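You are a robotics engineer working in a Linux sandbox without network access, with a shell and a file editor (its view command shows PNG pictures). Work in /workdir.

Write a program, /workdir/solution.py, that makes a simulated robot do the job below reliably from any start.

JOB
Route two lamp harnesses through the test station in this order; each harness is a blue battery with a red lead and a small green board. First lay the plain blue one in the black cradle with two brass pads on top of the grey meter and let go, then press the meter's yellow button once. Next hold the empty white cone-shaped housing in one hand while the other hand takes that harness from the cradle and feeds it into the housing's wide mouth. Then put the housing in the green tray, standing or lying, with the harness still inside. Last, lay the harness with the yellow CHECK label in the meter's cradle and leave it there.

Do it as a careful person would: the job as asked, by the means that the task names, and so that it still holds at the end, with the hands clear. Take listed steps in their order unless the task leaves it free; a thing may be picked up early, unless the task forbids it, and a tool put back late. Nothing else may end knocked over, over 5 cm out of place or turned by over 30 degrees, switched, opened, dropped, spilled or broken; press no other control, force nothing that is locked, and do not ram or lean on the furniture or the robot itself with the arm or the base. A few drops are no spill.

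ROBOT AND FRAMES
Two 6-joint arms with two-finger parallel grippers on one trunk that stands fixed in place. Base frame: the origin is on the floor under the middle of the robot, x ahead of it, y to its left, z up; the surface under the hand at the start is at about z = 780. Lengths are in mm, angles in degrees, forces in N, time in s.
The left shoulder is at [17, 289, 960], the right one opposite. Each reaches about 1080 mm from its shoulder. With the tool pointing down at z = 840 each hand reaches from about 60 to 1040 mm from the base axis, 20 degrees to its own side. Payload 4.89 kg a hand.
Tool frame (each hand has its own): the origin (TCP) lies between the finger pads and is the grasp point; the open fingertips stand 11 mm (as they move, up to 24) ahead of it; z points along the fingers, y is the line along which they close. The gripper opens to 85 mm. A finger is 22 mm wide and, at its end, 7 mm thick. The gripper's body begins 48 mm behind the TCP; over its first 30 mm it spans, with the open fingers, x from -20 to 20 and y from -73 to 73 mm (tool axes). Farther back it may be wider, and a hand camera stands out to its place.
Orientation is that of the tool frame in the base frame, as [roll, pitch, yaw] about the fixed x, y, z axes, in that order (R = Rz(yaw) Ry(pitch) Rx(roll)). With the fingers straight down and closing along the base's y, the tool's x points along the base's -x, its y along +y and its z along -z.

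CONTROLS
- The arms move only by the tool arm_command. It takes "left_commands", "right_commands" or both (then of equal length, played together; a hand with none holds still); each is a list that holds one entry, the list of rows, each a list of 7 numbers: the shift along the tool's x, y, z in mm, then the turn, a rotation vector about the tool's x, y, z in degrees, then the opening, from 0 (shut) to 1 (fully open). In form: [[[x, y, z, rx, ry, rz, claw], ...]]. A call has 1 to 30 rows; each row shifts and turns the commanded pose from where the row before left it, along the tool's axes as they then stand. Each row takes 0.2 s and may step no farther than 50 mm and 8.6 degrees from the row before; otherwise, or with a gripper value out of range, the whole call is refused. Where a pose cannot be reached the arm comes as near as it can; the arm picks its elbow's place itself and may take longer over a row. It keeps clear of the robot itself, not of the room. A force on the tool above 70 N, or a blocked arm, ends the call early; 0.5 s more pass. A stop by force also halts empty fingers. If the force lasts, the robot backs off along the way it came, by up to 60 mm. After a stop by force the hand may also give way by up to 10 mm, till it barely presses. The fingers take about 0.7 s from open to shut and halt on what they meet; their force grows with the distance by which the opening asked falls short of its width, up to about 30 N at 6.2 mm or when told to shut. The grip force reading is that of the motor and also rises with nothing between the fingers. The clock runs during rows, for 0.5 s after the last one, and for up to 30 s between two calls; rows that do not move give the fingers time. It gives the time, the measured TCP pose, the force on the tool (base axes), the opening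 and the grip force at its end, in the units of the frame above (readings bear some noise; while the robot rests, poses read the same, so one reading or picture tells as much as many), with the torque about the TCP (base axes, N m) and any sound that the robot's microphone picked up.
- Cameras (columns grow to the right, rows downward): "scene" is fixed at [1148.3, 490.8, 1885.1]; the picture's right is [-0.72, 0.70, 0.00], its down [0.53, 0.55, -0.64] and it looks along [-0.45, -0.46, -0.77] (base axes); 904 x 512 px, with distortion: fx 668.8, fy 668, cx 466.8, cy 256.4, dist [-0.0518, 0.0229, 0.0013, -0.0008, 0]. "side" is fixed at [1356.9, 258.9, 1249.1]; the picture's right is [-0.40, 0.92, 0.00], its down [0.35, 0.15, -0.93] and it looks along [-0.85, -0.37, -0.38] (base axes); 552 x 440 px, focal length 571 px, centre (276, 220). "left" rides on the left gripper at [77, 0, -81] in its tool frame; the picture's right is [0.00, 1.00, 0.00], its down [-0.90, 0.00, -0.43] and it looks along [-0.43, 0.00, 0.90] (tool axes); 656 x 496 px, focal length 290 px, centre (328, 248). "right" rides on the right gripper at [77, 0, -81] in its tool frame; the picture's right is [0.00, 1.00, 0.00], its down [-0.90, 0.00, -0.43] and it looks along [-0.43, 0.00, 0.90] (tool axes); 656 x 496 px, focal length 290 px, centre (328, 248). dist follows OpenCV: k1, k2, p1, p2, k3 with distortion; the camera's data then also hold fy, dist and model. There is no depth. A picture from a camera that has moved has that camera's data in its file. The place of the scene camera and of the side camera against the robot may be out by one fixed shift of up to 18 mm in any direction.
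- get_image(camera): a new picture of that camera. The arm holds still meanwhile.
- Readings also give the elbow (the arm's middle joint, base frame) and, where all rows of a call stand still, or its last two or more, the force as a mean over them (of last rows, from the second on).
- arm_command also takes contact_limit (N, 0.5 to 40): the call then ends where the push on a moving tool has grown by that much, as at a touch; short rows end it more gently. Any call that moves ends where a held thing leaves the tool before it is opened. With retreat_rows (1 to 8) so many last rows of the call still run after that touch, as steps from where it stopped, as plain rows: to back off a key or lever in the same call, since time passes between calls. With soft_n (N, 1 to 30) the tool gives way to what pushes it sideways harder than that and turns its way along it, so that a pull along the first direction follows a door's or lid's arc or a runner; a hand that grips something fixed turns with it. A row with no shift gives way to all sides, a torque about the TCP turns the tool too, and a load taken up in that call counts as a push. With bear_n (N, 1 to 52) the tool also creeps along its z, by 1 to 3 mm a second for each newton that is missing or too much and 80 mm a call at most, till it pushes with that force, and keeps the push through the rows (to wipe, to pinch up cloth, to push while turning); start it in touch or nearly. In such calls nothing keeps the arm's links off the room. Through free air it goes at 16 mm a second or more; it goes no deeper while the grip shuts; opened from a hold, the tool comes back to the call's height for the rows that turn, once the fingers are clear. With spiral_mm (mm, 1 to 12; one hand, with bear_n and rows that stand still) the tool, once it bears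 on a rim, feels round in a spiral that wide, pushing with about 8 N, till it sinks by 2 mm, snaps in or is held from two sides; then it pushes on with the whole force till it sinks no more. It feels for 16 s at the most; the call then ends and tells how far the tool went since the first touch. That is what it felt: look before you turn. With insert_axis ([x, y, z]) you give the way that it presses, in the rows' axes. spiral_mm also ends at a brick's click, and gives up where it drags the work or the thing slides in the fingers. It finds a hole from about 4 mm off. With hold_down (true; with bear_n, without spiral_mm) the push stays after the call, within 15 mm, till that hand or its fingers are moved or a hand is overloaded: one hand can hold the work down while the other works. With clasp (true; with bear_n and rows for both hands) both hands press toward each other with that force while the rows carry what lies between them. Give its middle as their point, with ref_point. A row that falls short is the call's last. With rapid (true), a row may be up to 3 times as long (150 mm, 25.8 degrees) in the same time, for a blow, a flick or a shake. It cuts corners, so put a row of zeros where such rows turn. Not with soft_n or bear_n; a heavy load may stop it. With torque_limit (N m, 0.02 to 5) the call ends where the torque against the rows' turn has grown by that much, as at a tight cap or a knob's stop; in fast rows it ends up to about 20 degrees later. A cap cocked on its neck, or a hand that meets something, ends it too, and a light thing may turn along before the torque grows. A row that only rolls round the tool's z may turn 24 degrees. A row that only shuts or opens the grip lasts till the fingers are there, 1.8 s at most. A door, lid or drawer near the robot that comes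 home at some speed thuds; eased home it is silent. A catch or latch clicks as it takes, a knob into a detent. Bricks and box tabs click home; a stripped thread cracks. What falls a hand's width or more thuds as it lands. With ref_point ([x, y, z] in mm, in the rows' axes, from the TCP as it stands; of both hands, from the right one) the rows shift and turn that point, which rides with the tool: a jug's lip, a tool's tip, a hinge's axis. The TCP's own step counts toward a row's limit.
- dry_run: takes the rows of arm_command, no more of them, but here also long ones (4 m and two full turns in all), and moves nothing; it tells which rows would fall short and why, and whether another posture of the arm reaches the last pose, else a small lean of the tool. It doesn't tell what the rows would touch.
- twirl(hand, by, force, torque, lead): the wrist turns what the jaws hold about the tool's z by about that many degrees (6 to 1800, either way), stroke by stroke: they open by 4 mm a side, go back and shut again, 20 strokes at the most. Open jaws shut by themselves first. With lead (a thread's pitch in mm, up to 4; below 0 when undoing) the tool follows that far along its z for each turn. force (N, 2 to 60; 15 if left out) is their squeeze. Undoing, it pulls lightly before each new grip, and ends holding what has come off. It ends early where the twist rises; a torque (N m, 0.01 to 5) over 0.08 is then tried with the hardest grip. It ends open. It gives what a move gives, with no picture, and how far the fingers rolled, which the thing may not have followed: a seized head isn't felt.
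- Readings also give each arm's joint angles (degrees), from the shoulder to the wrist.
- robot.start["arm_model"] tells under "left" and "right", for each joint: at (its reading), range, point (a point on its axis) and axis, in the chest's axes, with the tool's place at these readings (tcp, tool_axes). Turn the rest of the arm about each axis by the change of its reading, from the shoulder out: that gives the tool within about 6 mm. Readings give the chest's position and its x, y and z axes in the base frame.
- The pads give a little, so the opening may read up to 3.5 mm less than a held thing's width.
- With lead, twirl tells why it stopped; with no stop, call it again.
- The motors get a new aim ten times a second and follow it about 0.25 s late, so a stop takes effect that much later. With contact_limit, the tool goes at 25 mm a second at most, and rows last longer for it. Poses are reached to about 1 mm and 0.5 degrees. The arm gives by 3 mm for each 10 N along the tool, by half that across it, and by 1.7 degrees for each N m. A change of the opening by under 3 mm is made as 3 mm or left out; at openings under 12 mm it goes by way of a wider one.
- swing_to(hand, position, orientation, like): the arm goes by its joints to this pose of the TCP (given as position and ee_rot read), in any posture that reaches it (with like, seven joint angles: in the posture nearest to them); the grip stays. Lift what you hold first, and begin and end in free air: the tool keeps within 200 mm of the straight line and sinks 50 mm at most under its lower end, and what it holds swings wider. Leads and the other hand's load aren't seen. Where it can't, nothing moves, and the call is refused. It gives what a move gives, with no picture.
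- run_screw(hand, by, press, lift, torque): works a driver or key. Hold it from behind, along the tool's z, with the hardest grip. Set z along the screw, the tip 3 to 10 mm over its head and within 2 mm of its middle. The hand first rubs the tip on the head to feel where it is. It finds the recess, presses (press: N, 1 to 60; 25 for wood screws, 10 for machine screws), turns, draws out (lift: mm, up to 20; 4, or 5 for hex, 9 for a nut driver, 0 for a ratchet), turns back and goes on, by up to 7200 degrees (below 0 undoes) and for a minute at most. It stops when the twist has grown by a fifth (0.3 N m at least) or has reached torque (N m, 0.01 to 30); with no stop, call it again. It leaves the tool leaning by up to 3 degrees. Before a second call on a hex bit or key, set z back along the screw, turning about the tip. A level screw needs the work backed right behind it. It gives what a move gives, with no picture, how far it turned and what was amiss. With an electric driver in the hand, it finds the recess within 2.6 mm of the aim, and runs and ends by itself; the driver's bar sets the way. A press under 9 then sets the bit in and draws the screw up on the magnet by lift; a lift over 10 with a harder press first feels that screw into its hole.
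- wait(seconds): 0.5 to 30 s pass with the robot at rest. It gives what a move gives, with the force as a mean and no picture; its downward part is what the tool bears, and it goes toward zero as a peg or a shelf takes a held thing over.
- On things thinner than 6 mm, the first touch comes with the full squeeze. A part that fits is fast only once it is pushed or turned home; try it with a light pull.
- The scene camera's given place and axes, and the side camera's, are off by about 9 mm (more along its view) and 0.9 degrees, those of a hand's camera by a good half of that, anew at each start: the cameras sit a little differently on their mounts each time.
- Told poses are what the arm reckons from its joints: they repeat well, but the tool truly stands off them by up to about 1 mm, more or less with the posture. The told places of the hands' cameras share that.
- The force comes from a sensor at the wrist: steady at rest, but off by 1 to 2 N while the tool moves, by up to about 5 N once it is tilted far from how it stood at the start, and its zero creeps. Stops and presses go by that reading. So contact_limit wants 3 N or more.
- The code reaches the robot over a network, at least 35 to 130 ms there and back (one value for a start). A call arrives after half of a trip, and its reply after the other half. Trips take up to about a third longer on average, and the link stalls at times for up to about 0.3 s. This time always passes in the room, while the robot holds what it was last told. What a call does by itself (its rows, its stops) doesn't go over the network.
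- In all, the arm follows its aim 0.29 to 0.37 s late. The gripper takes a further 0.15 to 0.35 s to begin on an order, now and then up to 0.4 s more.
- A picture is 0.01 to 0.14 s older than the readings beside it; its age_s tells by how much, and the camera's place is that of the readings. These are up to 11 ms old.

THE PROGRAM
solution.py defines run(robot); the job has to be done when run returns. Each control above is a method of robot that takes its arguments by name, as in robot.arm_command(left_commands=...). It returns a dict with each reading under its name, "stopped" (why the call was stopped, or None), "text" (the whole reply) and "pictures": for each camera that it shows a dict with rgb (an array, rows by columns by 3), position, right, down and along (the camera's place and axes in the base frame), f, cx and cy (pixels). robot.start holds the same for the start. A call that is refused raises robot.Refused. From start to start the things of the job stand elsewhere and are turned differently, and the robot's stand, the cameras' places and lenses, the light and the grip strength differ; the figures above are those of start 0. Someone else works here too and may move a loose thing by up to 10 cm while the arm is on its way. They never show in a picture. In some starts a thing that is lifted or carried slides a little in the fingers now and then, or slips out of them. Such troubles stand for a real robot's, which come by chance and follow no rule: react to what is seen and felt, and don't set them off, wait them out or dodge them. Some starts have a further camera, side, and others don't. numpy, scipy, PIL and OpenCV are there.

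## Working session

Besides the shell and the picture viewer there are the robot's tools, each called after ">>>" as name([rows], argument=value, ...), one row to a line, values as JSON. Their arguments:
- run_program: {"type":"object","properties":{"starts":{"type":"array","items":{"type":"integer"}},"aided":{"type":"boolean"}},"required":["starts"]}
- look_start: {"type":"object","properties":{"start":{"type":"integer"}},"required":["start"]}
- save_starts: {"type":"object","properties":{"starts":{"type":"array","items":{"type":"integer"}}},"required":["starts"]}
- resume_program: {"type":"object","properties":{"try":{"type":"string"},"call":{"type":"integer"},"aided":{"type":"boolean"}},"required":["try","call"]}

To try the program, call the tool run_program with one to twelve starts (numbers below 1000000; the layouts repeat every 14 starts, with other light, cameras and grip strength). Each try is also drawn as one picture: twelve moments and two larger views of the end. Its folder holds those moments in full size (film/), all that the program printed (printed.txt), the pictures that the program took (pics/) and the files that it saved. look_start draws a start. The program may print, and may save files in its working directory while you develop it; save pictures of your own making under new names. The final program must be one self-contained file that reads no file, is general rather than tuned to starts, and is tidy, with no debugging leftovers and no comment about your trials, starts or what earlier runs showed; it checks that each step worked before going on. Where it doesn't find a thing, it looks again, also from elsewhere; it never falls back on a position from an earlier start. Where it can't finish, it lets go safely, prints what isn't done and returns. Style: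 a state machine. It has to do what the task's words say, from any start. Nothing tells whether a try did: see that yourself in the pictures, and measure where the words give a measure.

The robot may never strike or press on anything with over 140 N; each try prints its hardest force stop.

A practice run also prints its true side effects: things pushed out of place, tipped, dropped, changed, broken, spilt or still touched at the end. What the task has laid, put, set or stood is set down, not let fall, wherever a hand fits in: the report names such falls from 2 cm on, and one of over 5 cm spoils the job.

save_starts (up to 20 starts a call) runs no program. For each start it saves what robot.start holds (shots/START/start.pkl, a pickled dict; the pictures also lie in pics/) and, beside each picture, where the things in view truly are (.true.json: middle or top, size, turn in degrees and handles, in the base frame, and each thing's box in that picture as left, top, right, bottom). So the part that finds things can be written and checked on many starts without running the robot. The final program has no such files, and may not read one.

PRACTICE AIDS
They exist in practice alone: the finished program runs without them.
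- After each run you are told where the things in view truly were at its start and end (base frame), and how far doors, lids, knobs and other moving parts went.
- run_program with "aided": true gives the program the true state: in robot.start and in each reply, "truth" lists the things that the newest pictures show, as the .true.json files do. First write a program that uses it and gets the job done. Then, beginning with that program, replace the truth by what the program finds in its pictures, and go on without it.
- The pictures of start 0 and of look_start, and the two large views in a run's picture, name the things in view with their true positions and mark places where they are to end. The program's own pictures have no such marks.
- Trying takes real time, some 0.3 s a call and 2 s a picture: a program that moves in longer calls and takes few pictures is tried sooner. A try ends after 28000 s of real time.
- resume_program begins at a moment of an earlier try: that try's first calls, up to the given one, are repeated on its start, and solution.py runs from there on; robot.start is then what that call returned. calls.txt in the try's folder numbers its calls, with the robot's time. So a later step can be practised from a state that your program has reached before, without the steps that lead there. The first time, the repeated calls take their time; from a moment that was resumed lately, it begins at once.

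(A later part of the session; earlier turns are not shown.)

```bash
cd /workdir; cat src/a_head.py src/b_vision.py
```

```text
"""Route two lamp harnesses through the test station.

One hand, the feeder, lays the plain harness in the meter's cradle, presses the
button, takes the harness again and feeds it into the housing, which the other
hand, the holder, holds by its rim and then stands in the tray.  Last, the
harness with the CHECK label is laid in the cradle.

The parts of this file: geometry, the things, seeing, the arms, planning, the
robot, and the state machine.  Lengths are in mm, angles in degrees and forces
in N, in the robot's base frame unless tool axes are named.
"""
from dataclasses import dataclass, replace
from enum import Enum, auto
from functools import cached_property, lru_cache, partial
from itertools import product

import cv2
import numpy as np
from scipy.ndimage import map_coordinates
from scipy.optimize import minimize
from scipy.spatial.distance import cdist
from scipy.spatial.transform import Rotation

UP = np.array([0.0, 0.0, 1.0])
CLOSING = np.array([0.0, 1.0, 0.0])     # the line along which the fingers close, in tool axes

# Sizes of the things.  Heights are above the bench.
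BENCH = 780.0
CELL_RADIUS, CELL_HALF = 9.0, 32.5
BOARD_ENDS, BOARD_OUTER, BOARD_TOP, LEAD_REACH = (-41.0, 5.0), 31.0, 3.7, 51.0
HOUSING_PROFILE = ((0, 33.8), (6, 32.0), (24, 22.5), (60, 16.0), (72, 12.5))    # depth, radius
HOUSING_HALF, RIM_RADIUS, LYING_SLOPE = 36.0, 33.8, 16.3
TRAY_HALF, TRAY_HEIGHT, TRAY_FLOOR = (120.0, 85.0), 50.0, 4.0
TESTER_HALF, TESTER_HEIGHT, SOCKET_HEIGHT = (80.0, 60.0), 70.0, 115.0
# The meter's frame lies in the middle of the cradle, with x pointing away from the button.
METER_MIDDLE, METER_HALF, METER_HEIGHT = (-28.0, 0.0), (76.0, 73.0), 52.0
CRADLE_HALF, CRADLE_FLOOR, CRADLE_RIM = (34.0, 59.0), 56.0, 66.0
PAD_HALF, PAD_OFFSET = (32.0, 19.0), 29.0
BUTTON_PLACE, BUTTON_RADIUS, BUTTON_TOP = (-73.0, -45.0), 9.5, 59.3

# The hand.
OPEN = 85.0
FINGER_HALF, FINGER_THICK, FINGER_LONG = 11.0, 7.0, 36.6


# ---------------------------------------------------------------- geometry

def unit(v):
    v = np.asarray(v, float)
    return v / np.linalg.norm(v)


def heading(azimuth, rise=0.0):
    """The unit vector at that azimuth, raised by `rise` above level."""
    a, r = np.radians(azimuth), np.radians(rise)
    return np.array([np.cos(a) * np.cos(r), np.sin(a) * np.cos(r), np.sin(r)])


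def azimuth_of(v):
    return float(np.degrees(np.arctan2(v[1], v[0])))


def turn(axis, degrees):
    return Rotation.from_rotvec(np.asarray(axis, float) * np.radians(degrees)).as_matrix()


def frame(z, x):
    """The frame with that z axis whose x axis is as near to `x` as can be."""
    z = unit(z)
    x = unit(x - z * (x @ z))
    return np.column_stack([x, np.cross(z, x), z])


def leaning(azimuth, tilt):
    """Tool axes that point down, swung out by `tilt` toward the azimuth, camera uppermost."""
    return frame(heading(azimuth, tilt - 90), heading(azimuth, tilt))


def at_height(xy, height):
    return np.array([xy[0], xy[1], BENCH + height])


def fingertip(gap):
    """How far the fingertips stand ahead of the TCP at that opening."""
    return float(np.interp(gap, [0, 20, 35, 60, 85], [24.0, 23.7, 22.5, 18.5, 11.0]))


def lowest_corner(gap):
    """The corner of the fingertips that is lowest when the tool leans, in tool axes."""
    return np.array([-FINGER_HALF, 0, fingertip(gap)])


def rings(origin, axis, profile, n=16):
    """Points of a body of revolution; the profile lists (distance along the axis, radius)."""
    axes = frame(axis, np.eye(3)[np.abs(axis).argmin()])
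    a = np.linspace(0, 2 * np.pi, n, endpoint=False)
    circle = np.outer(np.cos(a), axes[:, 0]) + np.outer(np.sin(a), axes[:, 1])
    return np.vstack([origin + d * axis + r * circle for d, r in profile])


def beads(origin, axis, profile):
    """Spheres (x, y, z, radius) strung along an axis; the profile lists (distance, radius)."""
    return np.array([[*(origin + d * axis), r] for d, r in profile])


def rectangle(centre, yaw, half):
    x, y = heading(yaw) * half[0], heading(yaw + 90) * half[1]
    return centre + np.array([x + y, x - y, -x - y, -x + y])


@dataclass(frozen=True)
class Pose:
    point: np.ndarray
    axes: np.ndarray

    @classmethod
    def bringing(cls, held, thing, across):
        """The tool pose that puts what is held (in tool axes) where `thing` is, closing along `across`."""
        axes = frame(thing.axis, across) @ frame(held.axis, CLOSING).T
        return cls(thing.centre - axes @ held.centre, axes)

    def shifted(self, shift):
        return Pose(self.point + shift, self.axes)

    def raised(self, height):
        return self.shifted(height * UP)

    def carry(self, held):
        """Where something given in tool axes is."""
        return replace(held, centre=self.point + self.axes @ held.centre, axis=self.axes @ held.axis)

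    def step_to(self, other):
        """The shift and the turn to the other pose, in tool axes."""
        return (self.axes.T @ (other.point - self.point),
                Rotation.from_matrix(self.axes.T @ other.axes).as_rotvec(degrees=True))

    def strides_to(self, other, shift=35.0, swing=7.5):
        """How many steps of that size away the other pose is."""
        way, spin = self.step_to(other)
        return max(np.linalg.norm(way) / shift, np.linalg.norm(spin) / swing)

    def line_to(self, other, shift=35.0):
        """The poses on the straight way to the other pose, one for each row."""
        count, spin = int(np.ceil(self.strides_to(other, shift))), self.step_to(other)[1]
        return [Pose(self.point + (other.point - self.point) * k / count, self.axes @ turn(spin, k / count))
                for k in range(1, count + 1)]


# ---------------------------------------------------------------- the things

@dataclass(frozen=True)
class Harness:
    centre: np.ndarray          # of the battery
    axis: np.ndarray            # from the lead end to the free end
    name: str                   # "plain", or "suspect" with the label
    side: float = 1.0           # +1 with the board to the right of the axis, -1 to its left
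    spread: float = BOARD_OUTER  # how far the board stands out from the axis

    colours = ("blue", "yellow")
    grip = 0.0                  # the opening to ask for
    gaps = (13.0, 22.0)         # the openings at which fingers hold it
    shows_tilt = True           # to the camera of the hand that holds it

    def parts(self):
        return [rings(self.centre, self.axis, [(-CELL_HALF, CELL_RADIUS), (CELL_HALF, CELL_RADIUS)])]

    def spheres(self):
        return beads(self.centre, self.axis, [(-24, 30), (8, 11), (25, 11)])

    def corners(self):
        """The corners of the battery, and those of board and lead, as the harness lies."""
        across = self.side * unit(np.cross(self.axis, UP))
        cell = product((-CELL_HALF, CELL_HALF), (-CELL_RADIUS, CELL_RADIUS))
        board = [(u, self.spread) for u in BOARD_ENDS] + [(-LEAD_REACH, 13.0)]
        return [np.array([self.centre + u * self.axis + v * across for u, v in part]) for part in (cell, board)]

    def box(self):
        return Box(self.centre, azimuth_of(self.axis), (CELL_HALF, CELL_RADIUS), self.centre[2] - BENCH + CELL_RADIUS)


@dataclass(frozen=True)
class Housing:
    centre: np.ndarray
    axis: np.ndarray            # out of the mouth

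    name = "housing"
    colours = ("white", "not green")    # its inside is dark when it lies, but shows against the tray
    grip = 59.5                 # the thin rim would not stand the full squeeze
    gaps = (60.8, 72.0)
    shows_tilt = False

    @classmethod
    def standing(cls, xy, floor):
        return cls(at_height(xy, floor + HOUSING_HALF), UP)

    @classmethod
    def lying(cls, xy, yaw, floor):
        axis = heading(yaw, LYING_SLOPE)
        return cls(at_height(xy, floor + RIM_RADIUS * np.hypot(*axis[:2]) - HOUSING_HALF * axis[2]), axis)

    @property
    def mouth(self):
        return self.centre + HOUSING_HALF * self.axis

    def parts(self):
        return [rings(self.mouth, -self.axis, piece, 24) for piece in (HOUSING_PROFILE[:3], HOUSING_PROFILE[2:])]

    def spheres(self):
        return beads(self.mouth, -self.axis, [(6, 33), (35, 21), (58, 16)])

    def box(self):
        half = (RIM_RADIUS + 12 * (1 - abs(self.axis[2])), RIM_RADIUS)
        return Box(self.centre, azimuth_of(self.axis), half, np.vstack(self.parts())[:, 2].max() - BENCH)


@dataclass(frozen=True)
class Box:
    """Something upright and rectangular on the bench."""
    centre: np.ndarray
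    yaw: float
    half: tuple
    height: float

    def place(self, xy, height):
        return at_height(self.centre + xy[0] * heading(self.yaw) + xy[1] * heading(self.yaw + 90), height)

    def slack(self, points):
        """By how much the points lie within the box, seen from above."""
        local = (points - self.centre) @ np.column_stack([heading(self.yaw), heading(self.yaw + 90)])
        return float(np.min(self.half - np.abs(local)))

    def parts(self):
        return [np.vstack([rectangle(at_height(self.centre, h), self.yaw, self.half) for h in (0, self.height)])]

    def walls(self, thickness):
        x, y = self.half
        sides = [((s * (x + thickness / 2), 0), (thickness / 2, y + thickness)) for s in (-1, 1)]
        sides += [((0, s * (y + thickness / 2)), (x + thickness, thickness / 2)) for s in (-1, 1)]
        return [Box(self.place(xy, 0), self.yaw, half, self.height) for xy, half in sides]


@dataclass(frozen=True)
class Meter:
    cradle: Box
    button: np.ndarray          # the middle of its top

    @classmethod
    def at(cls, x, y, yaw):
        cradle = Box(at_height((x, y), CRADLE_FLOOR), yaw, CRADLE_HALF, CRADLE_RIM)
        return cls(cradle, cradle.place(BUTTON_PLACE, BUTTON_TOP))

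    @property
    def centre(self):
        return self.cradle.centre

    @property
    def body(self):
        return Box(self.cradle.place(METER_MIDDLE, 0), self.cradle.yaw, METER_HALF, METER_HEIGHT)

    def parts(self):
        pads = [rectangle(self.cradle.place((0, s * PAD_OFFSET), CRADLE_FLOOR), self.cradle.yaw, PAD_HALF)
                for s in (-1, 1)]
        return pads + [rings(self.button, -UP, [(0, BUTTON_RADIUS), (BUTTON_TOP - METER_HEIGHT, BUTTON_RADIUS)])]


class Bench(dict):
    """What is known to stand or lie on the bench, by name."""

    filled = False              # whether the housing, wherever it is, has the harness in it

    def tops(self):
        """The raised surfaces on which something may rest, highest first, with their heights."""
        tops = [(self["tester"], TESTER_HEIGHT)] if "tester" in self else []
        if "meter" in self:
            tops += [(self["meter"].cradle, CRADLE_FLOOR), (self["meter"].body, METER_HEIGHT)]
        return tops + ([(self["tray"], TRAY_FLOOR)] if "tray" in self else [])

    def floor_under(self, point):
        return next((height for box, height in self.tops() if box.slack(point) > 0), 0.0)

    def rest(self, view, point, lift):
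        """Where something seen at `point` is, if that point of it is `lift` above its support."""
        for box, height in self.tops():
            spot = view.slide(point, BENCH + height + lift)
            if box.slack(spot) > 0:
                return spot
        return view.slide(point, BENCH + lift)

    def boxes(self, without=()):
        boxes = []
        for name, thing in self.items():
            if name in without:
                continue
            if name == "meter":
                button = Box(thing.button, 0, (BUTTON_RADIUS, BUTTON_RADIUS), BUTTON_TOP)
                boxes += [thing.body, button, *thing.cradle.walls(5)]
            elif name == "tester":
                x, y = TESTER_HALF
                socket = replace(thing, half=(x - 25, y - 30), height=SOCKET_HEIGHT)
                switch = replace(thing, half=(x, y + 28), height=48)
                boxes += [thing, socket, switch]
            elif name == "tray":
                boxes += replace(thing, half=(TRAY_HALF[0] - 6, TRAY_HALF[1] - 6)).walls(6)
            else:
                boxes.append(thing.box())
        return boxes

# ---------------------------------------------------------------- seeing

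MAT_LEVEL = 42.0


def ramp(x, low, high):
    return np.clip((x - low) / (high - low), 0, 1).astype(np.float32)


def sample(image, pixels):
    return map_coordinates(image, [pixels[..., 1] - 0.5, pixels[..., 0] - 0.5], order=1, mode="nearest")


def climb(score, start, steps, tolerance=0.02):
    """Maximise the score near `start`; return the best parameters and their score."""
    start, steps = np.asarray(start, float), np.asarray(steps, float)
    simplex = np.vstack([np.zeros(len(start)), np.eye(len(start))])
    best = minimize(lambda x: -score(start + x * steps), simplex[0], method="Nelder-Mead",
                    options={"initial_simplex": simplex, "xatol": tolerance, "fatol": 1e-3})
    return start + best.x * steps, -best.fun


class Camera:
    """What stays the same from picture to picture: colour cast and mounting error."""

    def __init__(self, picture):
        self.error = np.zeros(6)    # shift and turn, in the camera's own axes
        self.gains = np.ones(3, np.float32)
        view = View(picture, self)
        pixels = view.project(np.array([at_height(xy, 0) for xy in product(range(340, 620, 7), range(-280, 400, 7))]))
        pixels = pixels[view.shows(pixels)].astype(int)
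        if len(pixels) > 100:       # the dark mat in front of the robot serves as a grey card
            logs = np.log(cv2.blur(picture["rgb"], (5, 5))[pixels[:, 1], pixels[:, 0]] + 1.0)
            tints, grey = logs - logs.mean(1, keepdims=True), np.zeros(3)
            for radius in (0.3, 0.2, 0.15, 0.1):
                distance = np.linalg.norm(tints - grey, axis=1)
                near = distance <= max(radius, np.percentile(distance, 10))
                grey = np.median(tints[near], axis=0)
            self.gains = (MAT_LEVEL / np.exp(grey + np.median(logs[near].mean(1)))).astype(np.float32)

    def calibrate(self, picture, tool):
        """Find the mounting error from the edges of the open fingers; tell whether they matched."""
        y, tip = OPEN / 2, fingertip(OPEN)
        rear, inner, outer = tip - FINGER_LONG, y + 1.6, y + 6.7
        # from, to, number of points, the way to the brighter side, whether that side is sure
        edges = [((11, inner, rear + 1), (11, inner, tip - 3), 12, (0, 1, 0), True),
                 ((11, outer, rear + 1), (11, outer, tip - 12), 10, (0, -1, 0), True),
                 ((6.6, inner + 1, rear), (6.6, outer - 1, rear), 6, (1, 0, 0), True),
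                 ((8, y, tip), (-8, y, tip), 6, (0, 0, -1), False),
                 ((-11, y, tip - 4), (-11, y, rear + 3), 8, (1, 0, 0), False),
                 ((9.3, y + 1, tip - 0.8), (9.3, outer - 1, tip - 0.8), 6, (-1, 0, -1), False)]
        marks, sure = [], []
        for (start, end, n, inward, known), mirror in product(edges, ([1, 1, 1], [1, -1, 1])):
            for point in np.linspace(start, end, n):
< truncated lines 362-372 >
...] * [1, -1]
            normal *= (blur * np.sign(np.sum(normal * (inward - on), 1)) / np.linalg.norm(normal, axis=1))[:, None]
            step = sample(smooth[blur], on + normal) - sample(smooth[blur], on - normal)
            step = np.where(sure, step, np.abs(step))
            return np.mean(step / (np.abs(step) + 0.4)) - 0.002 * error[3:] @ error[3:]

        grid = np.arange(-12, 12.1, 1.5)
        error = max((np.array([*shift, 0, 0, 0]) for shift in product(grid, grid, np.arange(-18, 18.1, 3))),
                    key=lambda e: match(e, 2.0))
        for blur in (2.0, 1.0):
            error, quality = climb(lambda e: match(e, blur), error, [0.5] * 6, 0.04)
        if quality > 0.36:
            self.error = error
        return quality > 0.36


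class View:
    """One picture, with its projection and maps (0 to 1) of the colours that matter."""

    def __init__(self, picture, camera, spheres=()):
        self.picture, self.camera = picture, camera
        self.size = np.array(picture["rgb"].shape[1::-1])
        self.focal = np.array([picture["f"], picture.get("fy", picture["f"])], float)
        self.middle = np.array([picture["cx"], picture["cy"]], float)
        self.mount(camera.error)
        self.hidden = np.zeros(self.size[::-1], np.uint8)
        for *centre, radius in spheres:
            depth, pixel = (centre - self.position) @ self.axes[2], self.project(np.array(centre))
            if depth > radius + 5 and np.abs(pixel).max() < 3000:
                cv2.circle(self.hidden, tuple(map(int, pixel)), int(max(radius, 3) * self.focal[0] / depth), 1, -1)

    def unmasked(self):
        return View(self.picture, self.camera)

    def mount(self, error):
        told = np.array([self.picture[k] for k in ("right", "down", "along")], float)
        self.position = np.asarray(self.picture["position"], float) + error[:3] @ told
        self.axes = turn(error[3:], 1).T @ told

    def project(self, points):
        d = (points - self.position) @ self.axes.T
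        flat = d[..., :2] / np.maximum(d[..., 2:], 1.0)
        if self.picture.get("dist") is not None:
            k1, k2, p1, p2, k3 = self.picture["dist"]
            x, y = flat[..., 0], flat[..., 1]
            r = np.minimum(x * x + y * y, 1.2)
            bend = 1 + r * (k1 + r * (k2 + r * k3))
            flat = np.stack([x * bend + 2 * p1 * x * y + p2 * (r + 2 * x * x),
                             y * bend + 2 * p2 * x * y + p1 * (r + 2 * y * y)], -1)
        return flat * self.focal + self.middle

    def slide(self, point, z):
        """The place at height z on the line of sight through `point`."""
        ray = point - self.position
        return self.position + ray * (z - self.position[2]) / ray[2]

    def scale(self, point):
        """Pixels for each mm at that place."""
        return self.focal[0] / max((point - self.position) @ self.axes[2], 20.0)

    def shows(self, pixels):
        inside = np.all((pixels > 1) & (pixels < self.size - 1), -1)
        index = np.clip(pixels, 0, self.size - 1).astype(int)
        return inside & (self.hidden[index[..., 1], index[..., 0]] == 0)

    def frames(self, point, radius):
        """Whether all that lies within the radius of the point is in the picture."""
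        return bool(np.all(np.abs(self.project(point) - self.size / 2) < self.size / 2 - radius * self.scale(point)))

    def share(self, colour, points):
        """How much of that colour lies on the points, counting hidden points as none."""
        pixels = self.project(points)
        return float(np.mean(sample(self.colours[colour], pixels) * self.shows(pixels)))

    @cached_property
    def colours(self):
        rgb = cv2.GaussianBlur(self.picture["rgb"].astype(np.float32), (0, 0), 0.7) * self.camera.gains
        light = rgb[..., 1]
        red, blue = (np.log((rgb[..., k] + 4) / (light + 4)) for k in (0, 2))
        yellow = ramp(-blue, 0.15, 0.4) * ramp(red, -0.28, -0.12) * ramp(light, 30, 50)
        green = ramp(-blue, 0.1, 0.26) * ramp(-red, 0.25, 0.45) * ramp(light, 25, 45)
        return {"blue": ramp(blue - red, 0.5, 0.95) * ramp(blue, 0.15, 0.35),
                "yellow": yellow,
                "brass": np.maximum(yellow, ramp(light, 170, 210) * ramp(-blue, -0.04, 0.06)),
                "red": ramp(red, 0.1, 0.7) * ramp(blue, -0.4, -0.25),
                "green": green,
                "not green": 1 - green,
                "white": ramp(-np.hypot(red + 0.07, blue - 0.1), -0.17, -0.08) * ramp(light, 50, 85),
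                "beige": ramp(-np.hypot(red + 0.04, blue + 0.02), -0.22, -0.12) * ramp(light, 55, 90)}

    def outline(self, parts, band):
        """Pairs of pixels just inside and outside the outline of these convex parts, and their weights."""
        sides, hulls = [], []
        for part in parts:
            hull = cv2.convexHull(self.project(part).astype(np.float32))[:, 0].astype(float)
            edge = np.roll(hull, -1, 0) - hull
            length = np.linalg.norm(edge, axis=1) + 1e-9
            normal = edge[:, ::-1] * [1, -1] / length[:, None]
            ends = np.cumsum(length)
            walk = (np.arange(48) + 0.5) / 48 * ends[-1]
            k = np.searchsorted(ends, walk)
            points = hull[k] + edge[k] * (1 - (ends[k] - walk) / length[k])[:, None]
            sides.append((points - band * normal[k], points + band * normal[k], np.full(48, ends[-1])))
            hulls.append((normal, np.sum(normal * hull, 1)))
        inner, outer, weight = (np.concatenate(s) for s in zip(*sides))
        for normal, offset in hulls:
            weight = weight * ((outer @ normal.T - offset).max(1) > 0)
        return inner, outer, weight / max(weight.sum(), 1e-9)

    def contrast(self, parts, colours, band, shifts=np.zeros(2), least_seen=0.6):
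        """How well the outline of the parts, shifted by so many pixels, follows the edges of the colours."""
        inner, outer, weight = self.outline(parts, band)
        inner, outer = inner + shifts[..., None, :], outer + shifts[..., None, :]
        step = np.max([sample(self.colours[c], inner) - sample(self.colours[c], outer) for c in colours], 0)
        seen = weight * (self.shows(inner) & self.shows(outer))
        return np.sum(step * seen, -1) / np.maximum(seen.sum(-1), least_seen)

    def fit(self, model, spot, yaws, reach, colours):
        """Fit model(x, y, yaw) to the picture within `reach` of the spot; return it and its quality, up to 1."""
        stride, centre = reach / 5, model(*spot[:2], 0).centre
        band = max(stride * self.scale(centre), 1.5)
        line = np.linspace(-reach, reach, 11)
        offsets = np.array([(x, y, 0) for x, y in product(line, line)])
        shifts = self.project(centre + offsets) - self.project(centre)
        scores = np.array([self.contrast(model(*spot[:2], yaw).parts(), colours, band, shifts) for yaw in yaws])
        k, n = np.unravel_index(scores.argmax(), scores.shape)
        best, quality = np.array([*(spot + offsets[n])[:2], yaws[k]]), scores[k, n]
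        for band, step in ((band, 1 / 2), (max(band / 3, 1.5), 1 / 6)):
            if quality > 0.3:
                best, quality = climb(lambda x: self.contrast(model(*x).parts(), colours, band),
                                      best, np.array([stride, stride, 10]) * step, 0.1)
        return model(*best), float(quality)

    def spots(self, colours, height, inner, outer, near, count):
        """Places at that height where a patch of the colours, about `inner` wide, stands alone."""
        cell = inner / 4
        middle, reach = (np.array([680.0, 0.0]), 520.0) if near is None else (near[:2], 170.0)
        line = np.arange(-reach - outer, reach + outer, cell)
        grid = np.stack(np.broadcast_arrays(middle[0] + line[:, None], middle[1] + line, BENCH + height), -1)
        pixels = self.project(grid)
        paint = np.max([sample(self.colours[c], pixels) for c in colours], 0) * self.shows(pixels)
        answer = cv2.blur(paint, (5, 5)) - cv2.blur(paint, (int(outer / cell) | 1,) * 2)
        answer[np.abs(grid[..., :2] - middle).max(-1) > reach] = 0
        found = []
        while len(found) < count and answer.max() > 0.12:
            spot = grid[np.unravel_index(answer.argmax(), answer.shape)]
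            found.append(spot)
            answer[np.linalg.norm(grid - spot, axis=-1) < outer / 3] = 0
        return found


def first(items):
    return next(iter(items), None)


def ranked(fits, least):
    """The fitted things of at least that quality, best first."""
    return [thing for thing, quality in sorted(fits, key=lambda fit: -fit[1]) if quality > least]


def fit_boxes(view, near, half, height, colour):
    return [view.fit(lambda x, y, yaw: Box(at_height((x, y), 0), yaw, half, height),
                     spot, range(0, 180, 10), 0.75 * half[0], [colour])
            for spot in view.spots([colour], height / 2, 2 * half[1], 4.5 * half[0], near, 4)]


def find_tray(view, bench, near):
    """The tray; it takes three corners in view to tell its length from its width."""
    return first(tray for tray in ranked(fit_boxes(view, near, TRAY_HALF, TRAY_HEIGHT, "green"), 0.8)
                 if view.shows(view.project(tray.parts()[0][4:])).sum() >= 3)


def find_tester(view, bench, near):
    """The bulb tester, an obstacle; the floor has its colour too, so it counts only beside the meter."""
    return first(box for box in ranked(fit_boxes(view, near, TESTER_HALF, TESTER_HEIGHT, "beige"), 0.63)
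                 if "meter" in bench and np.linalg.norm(box.centre - bench["meter"].centre) < 400)


def find_meter(view, bench, near):
    fits = [view.fit(Meter.at, spot, range(-180, 180, 10), 30, ["brass"])
            for spot in view.spots(["brass"], CRADLE_FLOOR, 80, 200, near, 5)]
    for meter in ranked(fits, 0.5):
        if view.share("yellow", meter.button[None]) > 0.5:
            button, _ = climb(lambda xy: view.contrast(replace(meter, button=at_height(xy, BUTTON_TOP)).parts()[2:],
                                                       ["yellow"], 2.0), meter.button[:2], (1, 1))
            return replace(meter, button=at_height(button, BUTTON_TOP))
    return None


def find_housing(view, bench, near):
    """The housing, standing or lying; it is taken to be as it was unless the other clearly fits better."""
    fits, slope = [], bench["housing"].axis[2] if "housing" in bench else 1.0
    spots = [bench.rest(view, spot, 45) for spot in view.spots(["white"], 45, 45, 130, near, 20 if near is None else 5)]
    for spot in spots if near is None else [near, *spots]:
        floor = bench.floor_under(spot)
        for model, yaws in ((lambda x, y, yaw: Housing.standing((x, y), floor), [0]),
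                            (lambda x, y, yaw: Housing.lying((x, y), yaw, floor), range(0, 360, 15))):
            housing, quality = view.fit(model, spot, yaws, 28, Housing.colours)
            fits.append((housing, quality - 0.12 * (abs(housing.axis[2] - slope) > 0.4)))
    return first(housing for housing in ranked(fits, 0.46) if view.frames(housing.centre, 55))


def find_harness(name, view, bench, near):
    fits = []
    for spot in view.spots(["blue"], CELL_RADIUS, 14, 75, near, 8):
        spot = bench.rest(view, spot, CELL_RADIUS)
        fits.append(view.fit(lambda x, y, yaw: Harness(np.array([x, y, spot[2]]), heading(yaw), name),
                             spot, range(0, 180, 12), 27, Harness.colours))
    wanted, unwanted = Harness.colours if name == "plain" else Harness.colours[::-1]
    for harness in ranked(fits, 0.42):
        ends, waist = (rings(harness.centre, harness.axis, [(d, 7) for d in stations])
                       for stations in ((-27, -25, 25, 27), range(-14, 15, 2)))
        if min(view.share("blue", ends), view.share(wanted, waist)) > 0.35 and view.share(unwanted, waist) < 0.25:
            harness = with_lead(view, harness)
            if harness:
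                return harness
    return None


def with_lead(view, harness):
    """Tell the ends of a lying battery apart by the red lead, and see where its board is."""
    across = np.cross(harness.axis, UP)
    u, v = np.meshgrid(np.arange(-60.0, 60.1), np.arange(-55.0, 55.1))
    pixels = view.project(harness.centre + u[..., None] * harness.axis + v[..., None] * across - 4 * UP)
    red, green = (sample(view.colours[c], pixels) * view.shows(pixels) for c in ("red", "green"))
    red *= (np.abs(u) > CELL_HALF) & (np.abs(v) < 36)
    if red.sum() < 2:
        return None
    end = np.sign(np.sum(red * np.sign(u)))
    side = np.sign(np.sum(red * (u * end > 0) * v)) or 1.0
    board = (v * side)[(green > 0.5) & (v * side > CELL_RADIUS)]
    spread = np.percentile(board, 98) if 150 < board.size < 1000 else BOARD_OUTER
    return replace(harness, axis=-end * harness.axis, side=-end * side, spread=float(spread))


FINDERS = {"meter": find_meter, "tester": find_tester, "tray": find_tray, "housing": find_housing,
           "plain": partial(find_harness, "plain"), "suspect": partial(find_harness, "suspect")}
LOOSE = ("tray", "housing", "plain", "suspect")


def find_held(views, tool, held, gap):
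    """How a held thing sits now (in tool axes), or None if it is not to be seen between the fingers.

    The hand's own view shows a shift well but a tilt poorly, so small slides are taken as likelier.
    """
    views = [view.unmasked() for view in views]     # its outline runs right along the fingers
    squeeze, pads = np.array([1, gap / np.ptp(np.vstack(held.parts())[:, 1]), 1]), np.array([0, 0, 8.0])

    def slid(x):
        spin = turn(CLOSING, x[3] * held.shows_tilt)
        return replace(held, centre=pads + spin @ (held.centre - pads) + x[:3] * [1, 0, 1], axis=spin @ held.axis)

    def score(band, x):
        parts = [tool.point + (part * squeeze + x[1] * CLOSING) @ tool.axes.T for part in slid(x).parts()]
        contrast = np.mean([view.contrast(parts, held.colours, band, least_seen=0.3) for view in views])
        return contrast - 0.01 * np.linalg.norm(x / [3, 2, 3, 2])

    shifts, tilts = range(-15, 16, 5), range(-60, 61, 10) if held.shows_tilt else [0]
    slide = max(np.array(list(product(shifts, [0], shifts, tilts)), float), key=partial(score, 6.0))
    for band in (5.0, 2.0):
        slide, quality = climb(partial(score, band), slide, np.array([0.6, 0.2, 0.6, 1.0]) * band, 0.05)
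    unmoved = max(score(2.0, np.array([*error, 0])) for error in product(range(-3, 4), range(-2, 3), range(-3, 4)))
    if quality < 0.25:
        return None
    return slid(slide) if quality > unmoved + 0.1 else held


def shows_harness_in(view, housing):
    inside = rings(housing.mouth, -housing.axis, product((0, 15, 30), (4, 10, 16, 22)))
    return view.unmasked().share("blue", inside) > 0.04


def shows_tray(view, tray):
    """Whether the tray is still in that place, as far as the hand over it lets that be seen."""
    return view.contrast(tray.parts(), ["green"], 15 * view.scale(tray.centre), least_seen=0.15) > 0.82
```

```bash
cd /workdir; cat src/c_arms.py src/d_plan.py
```

```text
# ---------------------------------------------------------------- the arms

UPPER_ARM, FOREARM, ARM_OFFSET, WRIST_LINK, HAND_LENGTH = 425.0, 392.0, 134.0, 100.0, 242.0
TRUNK = Box(at_height((0, 0), 0), 0, (190.0, 560.0), 90.0)
SIDEWAYS_LIMIT = 680.0


@lru_cache(maxsize=None)
def hand_spheres(gap):
    """The hand at that opening as spheres in tool axes; the fingers are points on their edges."""
    tip, side = fingertip(gap), gap / 2
    body = [(84, 0, -97, 22), (55, 0, -115, 16), (-42, 0, -106, 28), (0, 0, -70, 24),
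            (0, 0, -108, 38), (0, 0, -150, 42), (0, 0, -195, 44)]
    finger = [(x, side + y, tip - z, 0) for x, y, z in product(
        (-FINGER_HALF, 0, FINGER_HALF), (0, FINGER_THICK), (0, 4, 8, 13, 19, 25, 31, FINGER_LONG))]
    finger += [(0, side + 11, tip - 46, 15), (0, side / 2 + 34, tip / 2 - 68, 17), (0, 52, -85, 19)]
    return np.vstack([body, finger, np.array(finger) * [1, -1, 1, 1]])


class Arm:
    """One arm: its kinematics in the elbow-up posture, its shape, and its present state."""

    def __init__(self, start, hand):
        model = start["arm_model"][hand]
        self.hand, self.side = hand, 1.0 if hand == "left" else -1.0
        self.base = start["chest position"] + np.array(model["point"][0]) @ np.array(start["chest axes"])
        self.low, self.high = (np.delete(model["range"], 2, 0) + [3.0, -3.0]).T
        self.low[[2, 4]] = 12.0     # stay away from a straight elbow and a straight wrist
        self.claw, self.held, self.failed = 1.0, None, []
        self.read(start)

    def read(self, reply):
        rotation = Rotation.from_euler("xyz", reply[f"{self.hand}_ee_rot"], degrees=True)
        self.pose = Pose(np.array(reply[f"{self.hand}_position"], float), rotation.as_matrix())
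        self.joints = np.delete(reply[f"{self.hand}_joint angles"], 2)
        self.gap = reply[f"{self.hand}_finger_gap"]

    def links(self, q):
        """The links, each as start, end and radius, and the tool's pose at these joint angles."""
        out = -self.side * q[0]
        normal, link = heading(out + 90), heading(out, q[3] - q[1] - q[2])
        inward = -self.side * ARM_OFFSET * normal
        elbow = self.base + UPPER_ARM * heading(out, 90 - q[1])
        wrist = elbow + FOREARM * heading(out, 90 - q[1] - q[2])
        middle = wrist + inward + WRIST_LINK * link
        z = turn(link, self.side * q[4]) @ unit(inward)
        links = [(self.base + inward, elbow + inward, 62), (elbow, wrist, 56),
                 (wrist, wrist + inward, 52), (wrist + inward, middle, 52)]
        return links, Pose(middle + HAND_LENGTH * z, frame(z, turn(z, -self.side * q[5]) @ -link))

    def solve(self, pose):
        """The joint angles for that pose, or None if it is out of reach."""
        z = pose.axes[:, 2]
        middle = pose.point - HAND_LENGTH * z - self.base
        out = azimuth_of(middle) + self.side * np.degrees(np.arcsin(min(ARM_OFFSET / np.hypot(*middle[:2]), 1)))
        ahead, normal = heading(out), heading(out + 90)
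        link = unit(np.cross(z, normal))
        wrist = middle - WRIST_LINK * link
        cosine = ((wrist @ ahead) ** 2 + wrist[2] ** 2 - UPPER_ARM ** 2 - FOREARM ** 2) / (2 * UPPER_ARM * FOREARM)
        if abs(cosine) > 1:
            return None
        elbow = np.arccos(cosine)
        shoulder = np.arctan2(wrist @ ahead, wrist[2]) - np.arctan2(FOREARM * np.sin(elbow), UPPER_ARM + FOREARM * cosine)
        q = np.degrees([-self.side * np.radians(out), shoulder, elbow,
                        shoulder + elbow + np.arctan2(link[2], link @ ahead),
                        np.arccos(-self.side * normal @ z),
                        self.side * np.arctan2(-link @ pose.axes[:, 1], -link @ pose.axes[:, 0])])
        q[3] = (q[3] + 76) % 360 - 76
        return q if np.all((self.low < q) & (q < self.high)) else None

    def spheres(self, q, gap, held=None):
        links, pose = self.links(q)
        local = np.vstack([hand_spheres(round(gap)), held.spheres() if held else np.zeros((0, 4))])
        arm = [np.linspace([*start, radius], [*end, radius], int(np.linalg.norm(end - start) / 55) + 2)
               for start, end, radius in links]
        return np.vstack([np.column_stack([pose.point + local[:, :3] @ pose.axes.T, local[:, 3]]), *arm])

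    def present(self):
        return self.spheres(self.joints, self.gap, self.held)

    def swing(self, start, goal):
        """The poses on the way from one pose to another with all joints turning evenly."""
        ends = self.solve(start), self.solve(goal)
        if any(q is None for q in ends):
            return None
        rough = [self.links(q)[1] for q in np.linspace(*ends, 21)]
        count = int(21 * max(a.strides_to(b) for a, b in zip(rough, rough[1:]))) + 2
        return [self.links(q)[1] for q in np.linspace(*ends, count)[1:]]


def strain(q):
    """A cost for joints that are near the ends of their useful range."""
    excess = [35 - q[2], q[2] - 140, 30 - q[4], q[4] - 150, abs(q[5]) - 155]
    return 0.2 * np.maximum(excess, 0).sum()


def gap_between(a, b):
    return float((cdist(a[:, :3], b[:, :3]) - a[:, 3:] - b[:, 3]).min())


class Room:
    """The obstacles for an arm: what stands on the bench, each `wider` all round, and the trunk."""

    def __init__(self, bench, without=(), wider=0.0):
        boxes = [replace(box, half=np.add(box.half, wider)) for box in bench.boxes(without)] + [TRUNK]
        self.axes = np.array([[heading(box.yaw), heading(box.yaw + 90), UP] for box in boxes])
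        self.middle = np.einsum("bij,bj->bi", self.axes, [at_height(box.centre, 0) for box in boxes])
        self.half = np.array([[*box.half, box.height] for box in boxes])

    def distances(self, spheres):
        """How far each sphere is from the nearest obstacle."""
        d = np.abs(np.einsum("bij,nj->nbi", self.axes, spheres[:, :3]) - self.middle) - self.half
        outside = np.linalg.norm(np.maximum(d, 0), axis=2) + np.minimum(d.max(2), 0)
        return np.minimum(outside.min(1), SIDEWAYS_LIMIT - np.abs(spheres[:, 1])) - spheres[:, 3]

    def clearance(self, spheres):
        """The least distance from any obstacle or the bench top."""
        return float(np.minimum(self.distances(spheres), spheres[:, 2] - spheres[:, 3] - BENCH).min())

    def merit(self, arm, pose, gap):
        """How good a working pose is, by room and reach; -inf if it cannot be taken."""
        q, above = arm.solve(pose), arm.solve(pose.raised(HOVER + 35))
        if q is None or above is None or abs(q[5] - above[5]) > 90 or any(pose.strides_to(p) < 0.4 for p in arm.failed):
            return -np.inf
        spheres = arm.spheres(q, gap)
        finger, distances = spheres[:, 3] == 0, self.distances(spheres)
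        body = min(distances[~finger].min(), self.clearance(spheres[~finger]))
        if body < 4 or distances[finger].min() < 0.5 or spheres[finger, 2].min() < BENCH:
            return -np.inf
        return 0.3 * min(body, 25) + min(distances[finger].min(), 5) - strain(q)


# ---------------------------------------------------------------- planning

HOVER = 70.0                    # how high above its work a hand arrives and looks
WIDE, NARROW = 32.0, 27.0       # openings around a battery: with room, and in the cradle
BESIDE_BOARD, OVER_BOARD = 12.0, -18.0  # where along the battery the fingers' lowest corner goes
FEED_DEPTH, FEED_BACK = 48.0, 100.0
# Places in the middle of the bench, in easy reach of both hands.
MIDDLE = [np.array(xy, float) for xy in product(range(500, 781, 40), range(-120, 241, 40))]


@dataclass(frozen=True)
class Move:
    """A working pose for an arm, with the thing (in tool axes) that it takes or sets down there."""
    merit: float
    arm: Arm
    pose: Pose
    held: object = None
    gap: float = OPEN


def best(moves):
    return max((move for move in moves if move and move.merit > -np.inf), key=lambda move: move.merit, default=None)


def harness_grip(harness, tilt, station, way=1):
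    """The harness in tool axes when a tool that leans by `tilt` takes it from where it lies.

    The tool points toward the battery's free end (way 1) or its lead end (way -1).
    """
    sine, cosine = np.sin(np.radians(tilt)), np.cos(np.radians(tilt))
    along, up = way * np.array([cosine, 0, sine]), np.array([sine, 0, -cosine])
    height = 1.0 + (BOARD_TOP if station < BOARD_ENDS[1] else 0.0)
    centre = lowest_corner(2 * CELL_RADIUS) - station * along + (CELL_RADIUS - height) * up
    return replace(harness, centre=centre, axis=along)


def feeding_grips(harness):
    """Grips that leave the battery's free end standing out of the fingers, with their merit."""
    return [(harness_grip(harness, tilt, OVER_BOARD), -abs(tilt - 45) / 2) for tilt in (45, 40, 50, 55)]


def moving_grips(harness, tilts=(0, 15, 30, 45), ways=(1, -1)):
    """Grips for carrying a harness; beside the board the fingers reach lower and hold better."""
    return [(harness_grip(harness, tilt, station, way), 3.0 * (station == BESIDE_BOARD))
            for tilt, station, way in product(tilts, (BESIDE_BOARD, OVER_BOARD), ways)]


def rim_grips():
    """Grips on the housing's rim from outside that leave its mouth free, with their merit."""
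    axes = {tilt: np.array([np.sin(np.radians(tilt)), 0, -np.cos(np.radians(tilt))]) for tilt in (55, 45)}
    return [(Housing(np.array([0, 0, -3.0]) - (HOUSING_HALF - 2) * axis, axis), tilt / 3) for tilt, axis in axes.items()]


def lying_pose(held, harness):
    """The tool pose that has the held harness lying there, or as low as the fingertips allow."""
    pose = Pose.bringing(held, harness, np.sign(held.axis[0] + held.axis[2]) * np.cross(harness.axis, UP))
    lowest = min(pose.point[2] + pose.axes[2] @ (lowest_corner(2 * CELL_RADIUS) * [s, 1, 1]) for s in (1, -1))
    return pose.raised(max(harness.centre[2] - CELL_RADIUS + 1 - lowest, 0))


def plan_take(arm, bench, thing, grips, without=()):
    """The best way for the arm to take the thing with one of the grips."""
    room, moves = Room(bench, [thing.name, *without]), []
    for held, merit in grips:
        if thing.name == "housing":
            level = frame(thing.axis, np.cross(thing.axis, UP) if abs(thing.axis[2]) < 0.9 else heading(0))[:, 0]
            ways = [(Pose.bringing(held, thing, turn(thing.axis, a) @ level), OPEN) for a in range(0, 360, 10)]
            # The wrist should be rolled the way it is for feeding, so that the housing can stay upright.
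            moves += [Move(merit + room.merit(arm, pose, gap) - roll_cost(arm, pose), arm, pose, held, gap)
                      for pose, gap in ways]
        else:
            pose = lying_pose(held, thing)
            moves += [Move(merit + room.merit(arm, pose, gap) + gap / 10, arm, pose, held, gap) for gap in (WIDE, NARROW)]
    return best(moves)


def roll_cost(arm, pose):
    q, feeding = arm.solve(pose), arm.solve(Pose(at_height((640, 0), 110), leaning(-80 * arm.side, 55)))
    return 0.0 if q is None else 0.02 * np.abs(q - feeding).max()


def plan_lay(arm, bench, held, again):
    """The best way to lay the held harness across both pads; `again` if the hand has to take it back."""
    cradle, room, moves = bench["meter"].cradle, Room(bench, [held.name]), []
    for yaw in (cradle.yaw + middle + off for middle in (90, -90) for off in range(-45, 46, 5)):
        for shift in range(-12, 13, 3):
            laid = replace(held, centre=cradle.place((shift, 0), CRADLE_FLOOR + CELL_RADIUS), axis=heading(yaw))
            pose = lying_pose(held, laid)
            cell, board = (cradle.slack(corners) for corners in laid.corners())
            merit = room.merit(arm, pose, NARROW) if cell > 2 else -np.inf
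            if again and merit > -np.inf:
                merit = min(merit, max(room.merit(arm, lying_pose(grip, laid), NARROW) + worth
                                       for grip, worth in feeding_grips(laid)[::2]))
            moves.append(Move(merit + min(cell, 6) + 0.7 * min(board, 5) + min(board, 0), arm, pose, held, NARROW))
    return best(moves)


def laying_grips(arm, bench, harness):
    """The grips with which the arm can lay the harness in the cradle, with their merit."""
    plain = harness.name == "plain"
    lays = [(plan_lay(arm, bench, held, plain), merit)
            for held, merit in moving_grips(harness, (45, 55), (1,) if plain else (1, -1))]
    return [(lay.held, merit + lay.merit) for lay, merit in lays if lay]


def plan_press(arm, bench):
    """The shut fingers' lowest corner just above the button."""
    room, moves = Room(bench), []
    for yaw, tilt in product(range(-90, 91, 10), (35, 45)):
        axes = leaning(yaw, tilt)
        pose = Pose(bench["meter"].button + 5 * UP - axes @ lowest_corner(0), axes)
        moves.append(Move(room.merit(arm, pose, 0) - tilt / 10 - detour(arm, pose), arm, pose, gap=0))
    return best(moves)


def detour(arm, pose):
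    """A cost for how far the joints have to turn to get there."""
    q = arm.solve(pose)
    return np.inf if q is None else 0.03 * np.abs(q - arm.joints).max()


def setting_moves(arm, bench, xy):
    """The ways to set down what is held at that place.

    The empty housing is stood up.  Filled it is top-heavy on its narrow neck, so then it is laid down.
    """
    held, room, floor = arm.held, Room(bench), bench.floor_under(at_height(xy, 0))
    if held.name == "housing":
        gap, poses = OPEN, [
            Pose.bringing(held, Housing.lying(xy, yaw, floor) if bench.filled else Housing.standing(xy, floor),
                          heading(yaw - 90)) for yaw in range(0, 360, 15)]
    else:
        gap, poses = WIDE, [
            lying_pose(held, replace(held, centre=at_height(xy, floor + CELL_RADIUS), axis=heading(yaw)))
            for yaw in range(-60, 61, 20)]
    return [Move(room.merit(arm, pose, gap) - detour(arm, pose), arm, pose, held, gap) for pose in poses]


def plan_stow(arm, bench):
    return best(replace(move, merit=move.merit - abs(along) / 10) for along in (0, -40, 40)
                for move in setting_moves(arm, bench, bench["tray"].place((along, 0), 0)))


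def free_places(bench, near, space):
    """The places in the middle of the bench with that much space around them, nearest first."""
    room = Room(bench)
    return [xy for xy in sorted(MIDDLE, key=lambda xy: np.linalg.norm(xy - near[:2]))
            if bench.floor_under(at_height(xy, 0)) == 0 and room.distances(np.array([[*xy, BENCH, 0]]))[0] > space]


def plan_set_down(arm, bench, suits):
    """A way to set what is held on a free place so that it then `suits`."""
    for xy in free_places(bench, arm.pose.point, 75):
        moves = [move for move in setting_moves(arm, bench, xy) if move.merit > -np.inf]
        for move in sorted(moves, key=lambda move: -move.merit)[:4]:
            if suits(move.pose.carry(arm.held)):
                return move
    return None


def feeding_pose(held, housing, across, depth):
    """The battery's free end that deep in the mouth, off its middle to leave room for the board."""
    centre = housing.mouth - (depth - CELL_HALF) * housing.axis - 6.5 * held.side * across
    return Pose.bringing(held, replace(held, centre=centre, axis=-housing.axis), across)


def plan_feed(holder, feeder, bench):
    """The holder's pose for feeding, and the line along which the feeder's fingers close then."""
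    room, options = Room(bench), []
    for xy, yaw in product(free_places(bench, np.array([640.0, 0.0]), 55)[:12], (80, 65, 95)):
        housing, across = Housing.standing(xy, 35), heading(-yaw * holder.side - 90)
        holding = Pose.bringing(holder.held, housing, across)
        for swing in (0, -20, 20):
            closing = turn(UP, swing) @ across
            feeding = feeding_pose(feeder.held, housing, closing, FEED_DEPTH)
            arriving = feeding_pose(feeder.held, housing, closing, -12).shifted(-FEED_BACK * np.cross(closing, UP))
            merit = room.merit(holder, holding, 60) + min(room.merit(feeder, pose, 18) for pose in (feeding, arriving))
            options.append((merit - abs(swing) / 5 - np.linalg.norm(xy - [640, 0]) / 50, holding, closing))
    merit, holding, closing = max(options, key=lambda option: option[0], default=(-np.inf, None, None))
    return (holding, closing) if merit > -np.inf else None


def plan_look(arm, bench, point, distance):
    """A pose from which the hand's camera looks down on that point, above the fingers in its picture."""
    room, moves = Room(bench, wider=25), []
    for yaw, tilt in product(range(-180, 180, 15), (15, 30, 45)):
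        axes = leaning(yaw, tilt)
        pose = Pose(point - axes @ (np.array([77, 0, -81]) + distance * unit([-0.25, 0, 0.97])), axes)
        moves.append(Move(room.merit(arm, pose, OPEN) - tilt / 10 - detour(arm, pose), arm, pose))
    return best(moves)


def sweep(arm, path):
    """The spheres of the arm at each pose of the path; None if the arm cannot follow it."""
    joints = [arm.solve(pose) for pose in path]
    if any(q is None for q in joints) or np.abs(np.diff([arm.joints, *joints], axis=0)).max(initial=0) > 30:
        return None
    return [arm.spheres(q, arm.gap, arm.held) for q in joints]


def spills(arm, bench, path):
    """Whether the path would tip the filled housing's mouth lower than it is when the housing lies."""
    return (bench.filled and isinstance(arm.held, Housing)
            and any(pose.carry(arm.held).axis[2] < heading(0, LYING_SLOPE - 6)[2] for pose in path))


def plan_route(arm, bench, goal, avoid=None):
    """A path over everything on the bench and clear of the spheres to avoid, and the spheres it sweeps."""
    room, start = Room(bench, wider=25), arm.pose
    for lift in (0, 30, 60, 100, 150, 220):
        level = min(start.point[2], goal.point[2]) + lift
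        over_start, over_goal = (pose.raised(max(level - pose.point[2], 0)) for pose in (start, goal))
        rise, fall = start.line_to(over_start), over_goal.line_to(goal)
        for way in (Pose.line_to, arm.swing):
            crossing = way(over_start, over_goal)
            spheres = crossing is not None and not spills(arm, bench, crossing) and sweep(arm, rise + crossing + fall)
            if (spheres and all(room.clearance(s) > 18 for s in spheres[len(rise):len(rise) + len(crossing)])
                    and (avoid is None or all(gap_between(s, avoid) > 12 for s in spheres))):
                return rise + crossing + fall, np.vstack(spheres)
    return None


def plan_parking(arm, bench, swept, avoid):
    """A path that takes the arm well clear of the swept spheres; a load stays over the bench."""
    room, moves, swept = Room(bench, wider=25), [], swept[swept[:, 3] > 0]
    for x, y, z, yaw in product((420, 540, 660), (120, 230, 340, 450), (120, 200, 320), (0, -35, 35, -70, 70)):
        pose = Pose(at_height((x, y * arm.side), z), turn(UP, yaw) @ arm.pose.axes)
        if x + y < 1000 and not (arm.held and pose.point[1] < -240):
            moves.append(Move(-detour(arm, pose) - (z / 100 if arm.held else -z / 200), arm, pose))
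    for move in sorted(moves, key=lambda move: -move.merit):
        if move.merit > -np.inf:
            q = arm.solve(move.pose)
            spheres = arm.spheres(q, arm.gap, arm.held)
            if strain(q) < 2 and room.clearance(spheres) > 25 and gap_between(spheres, swept) > 70:
                route = plan_route(arm, bench, move.pose, avoid)
                if route:
                    return route[0]
    return None
```

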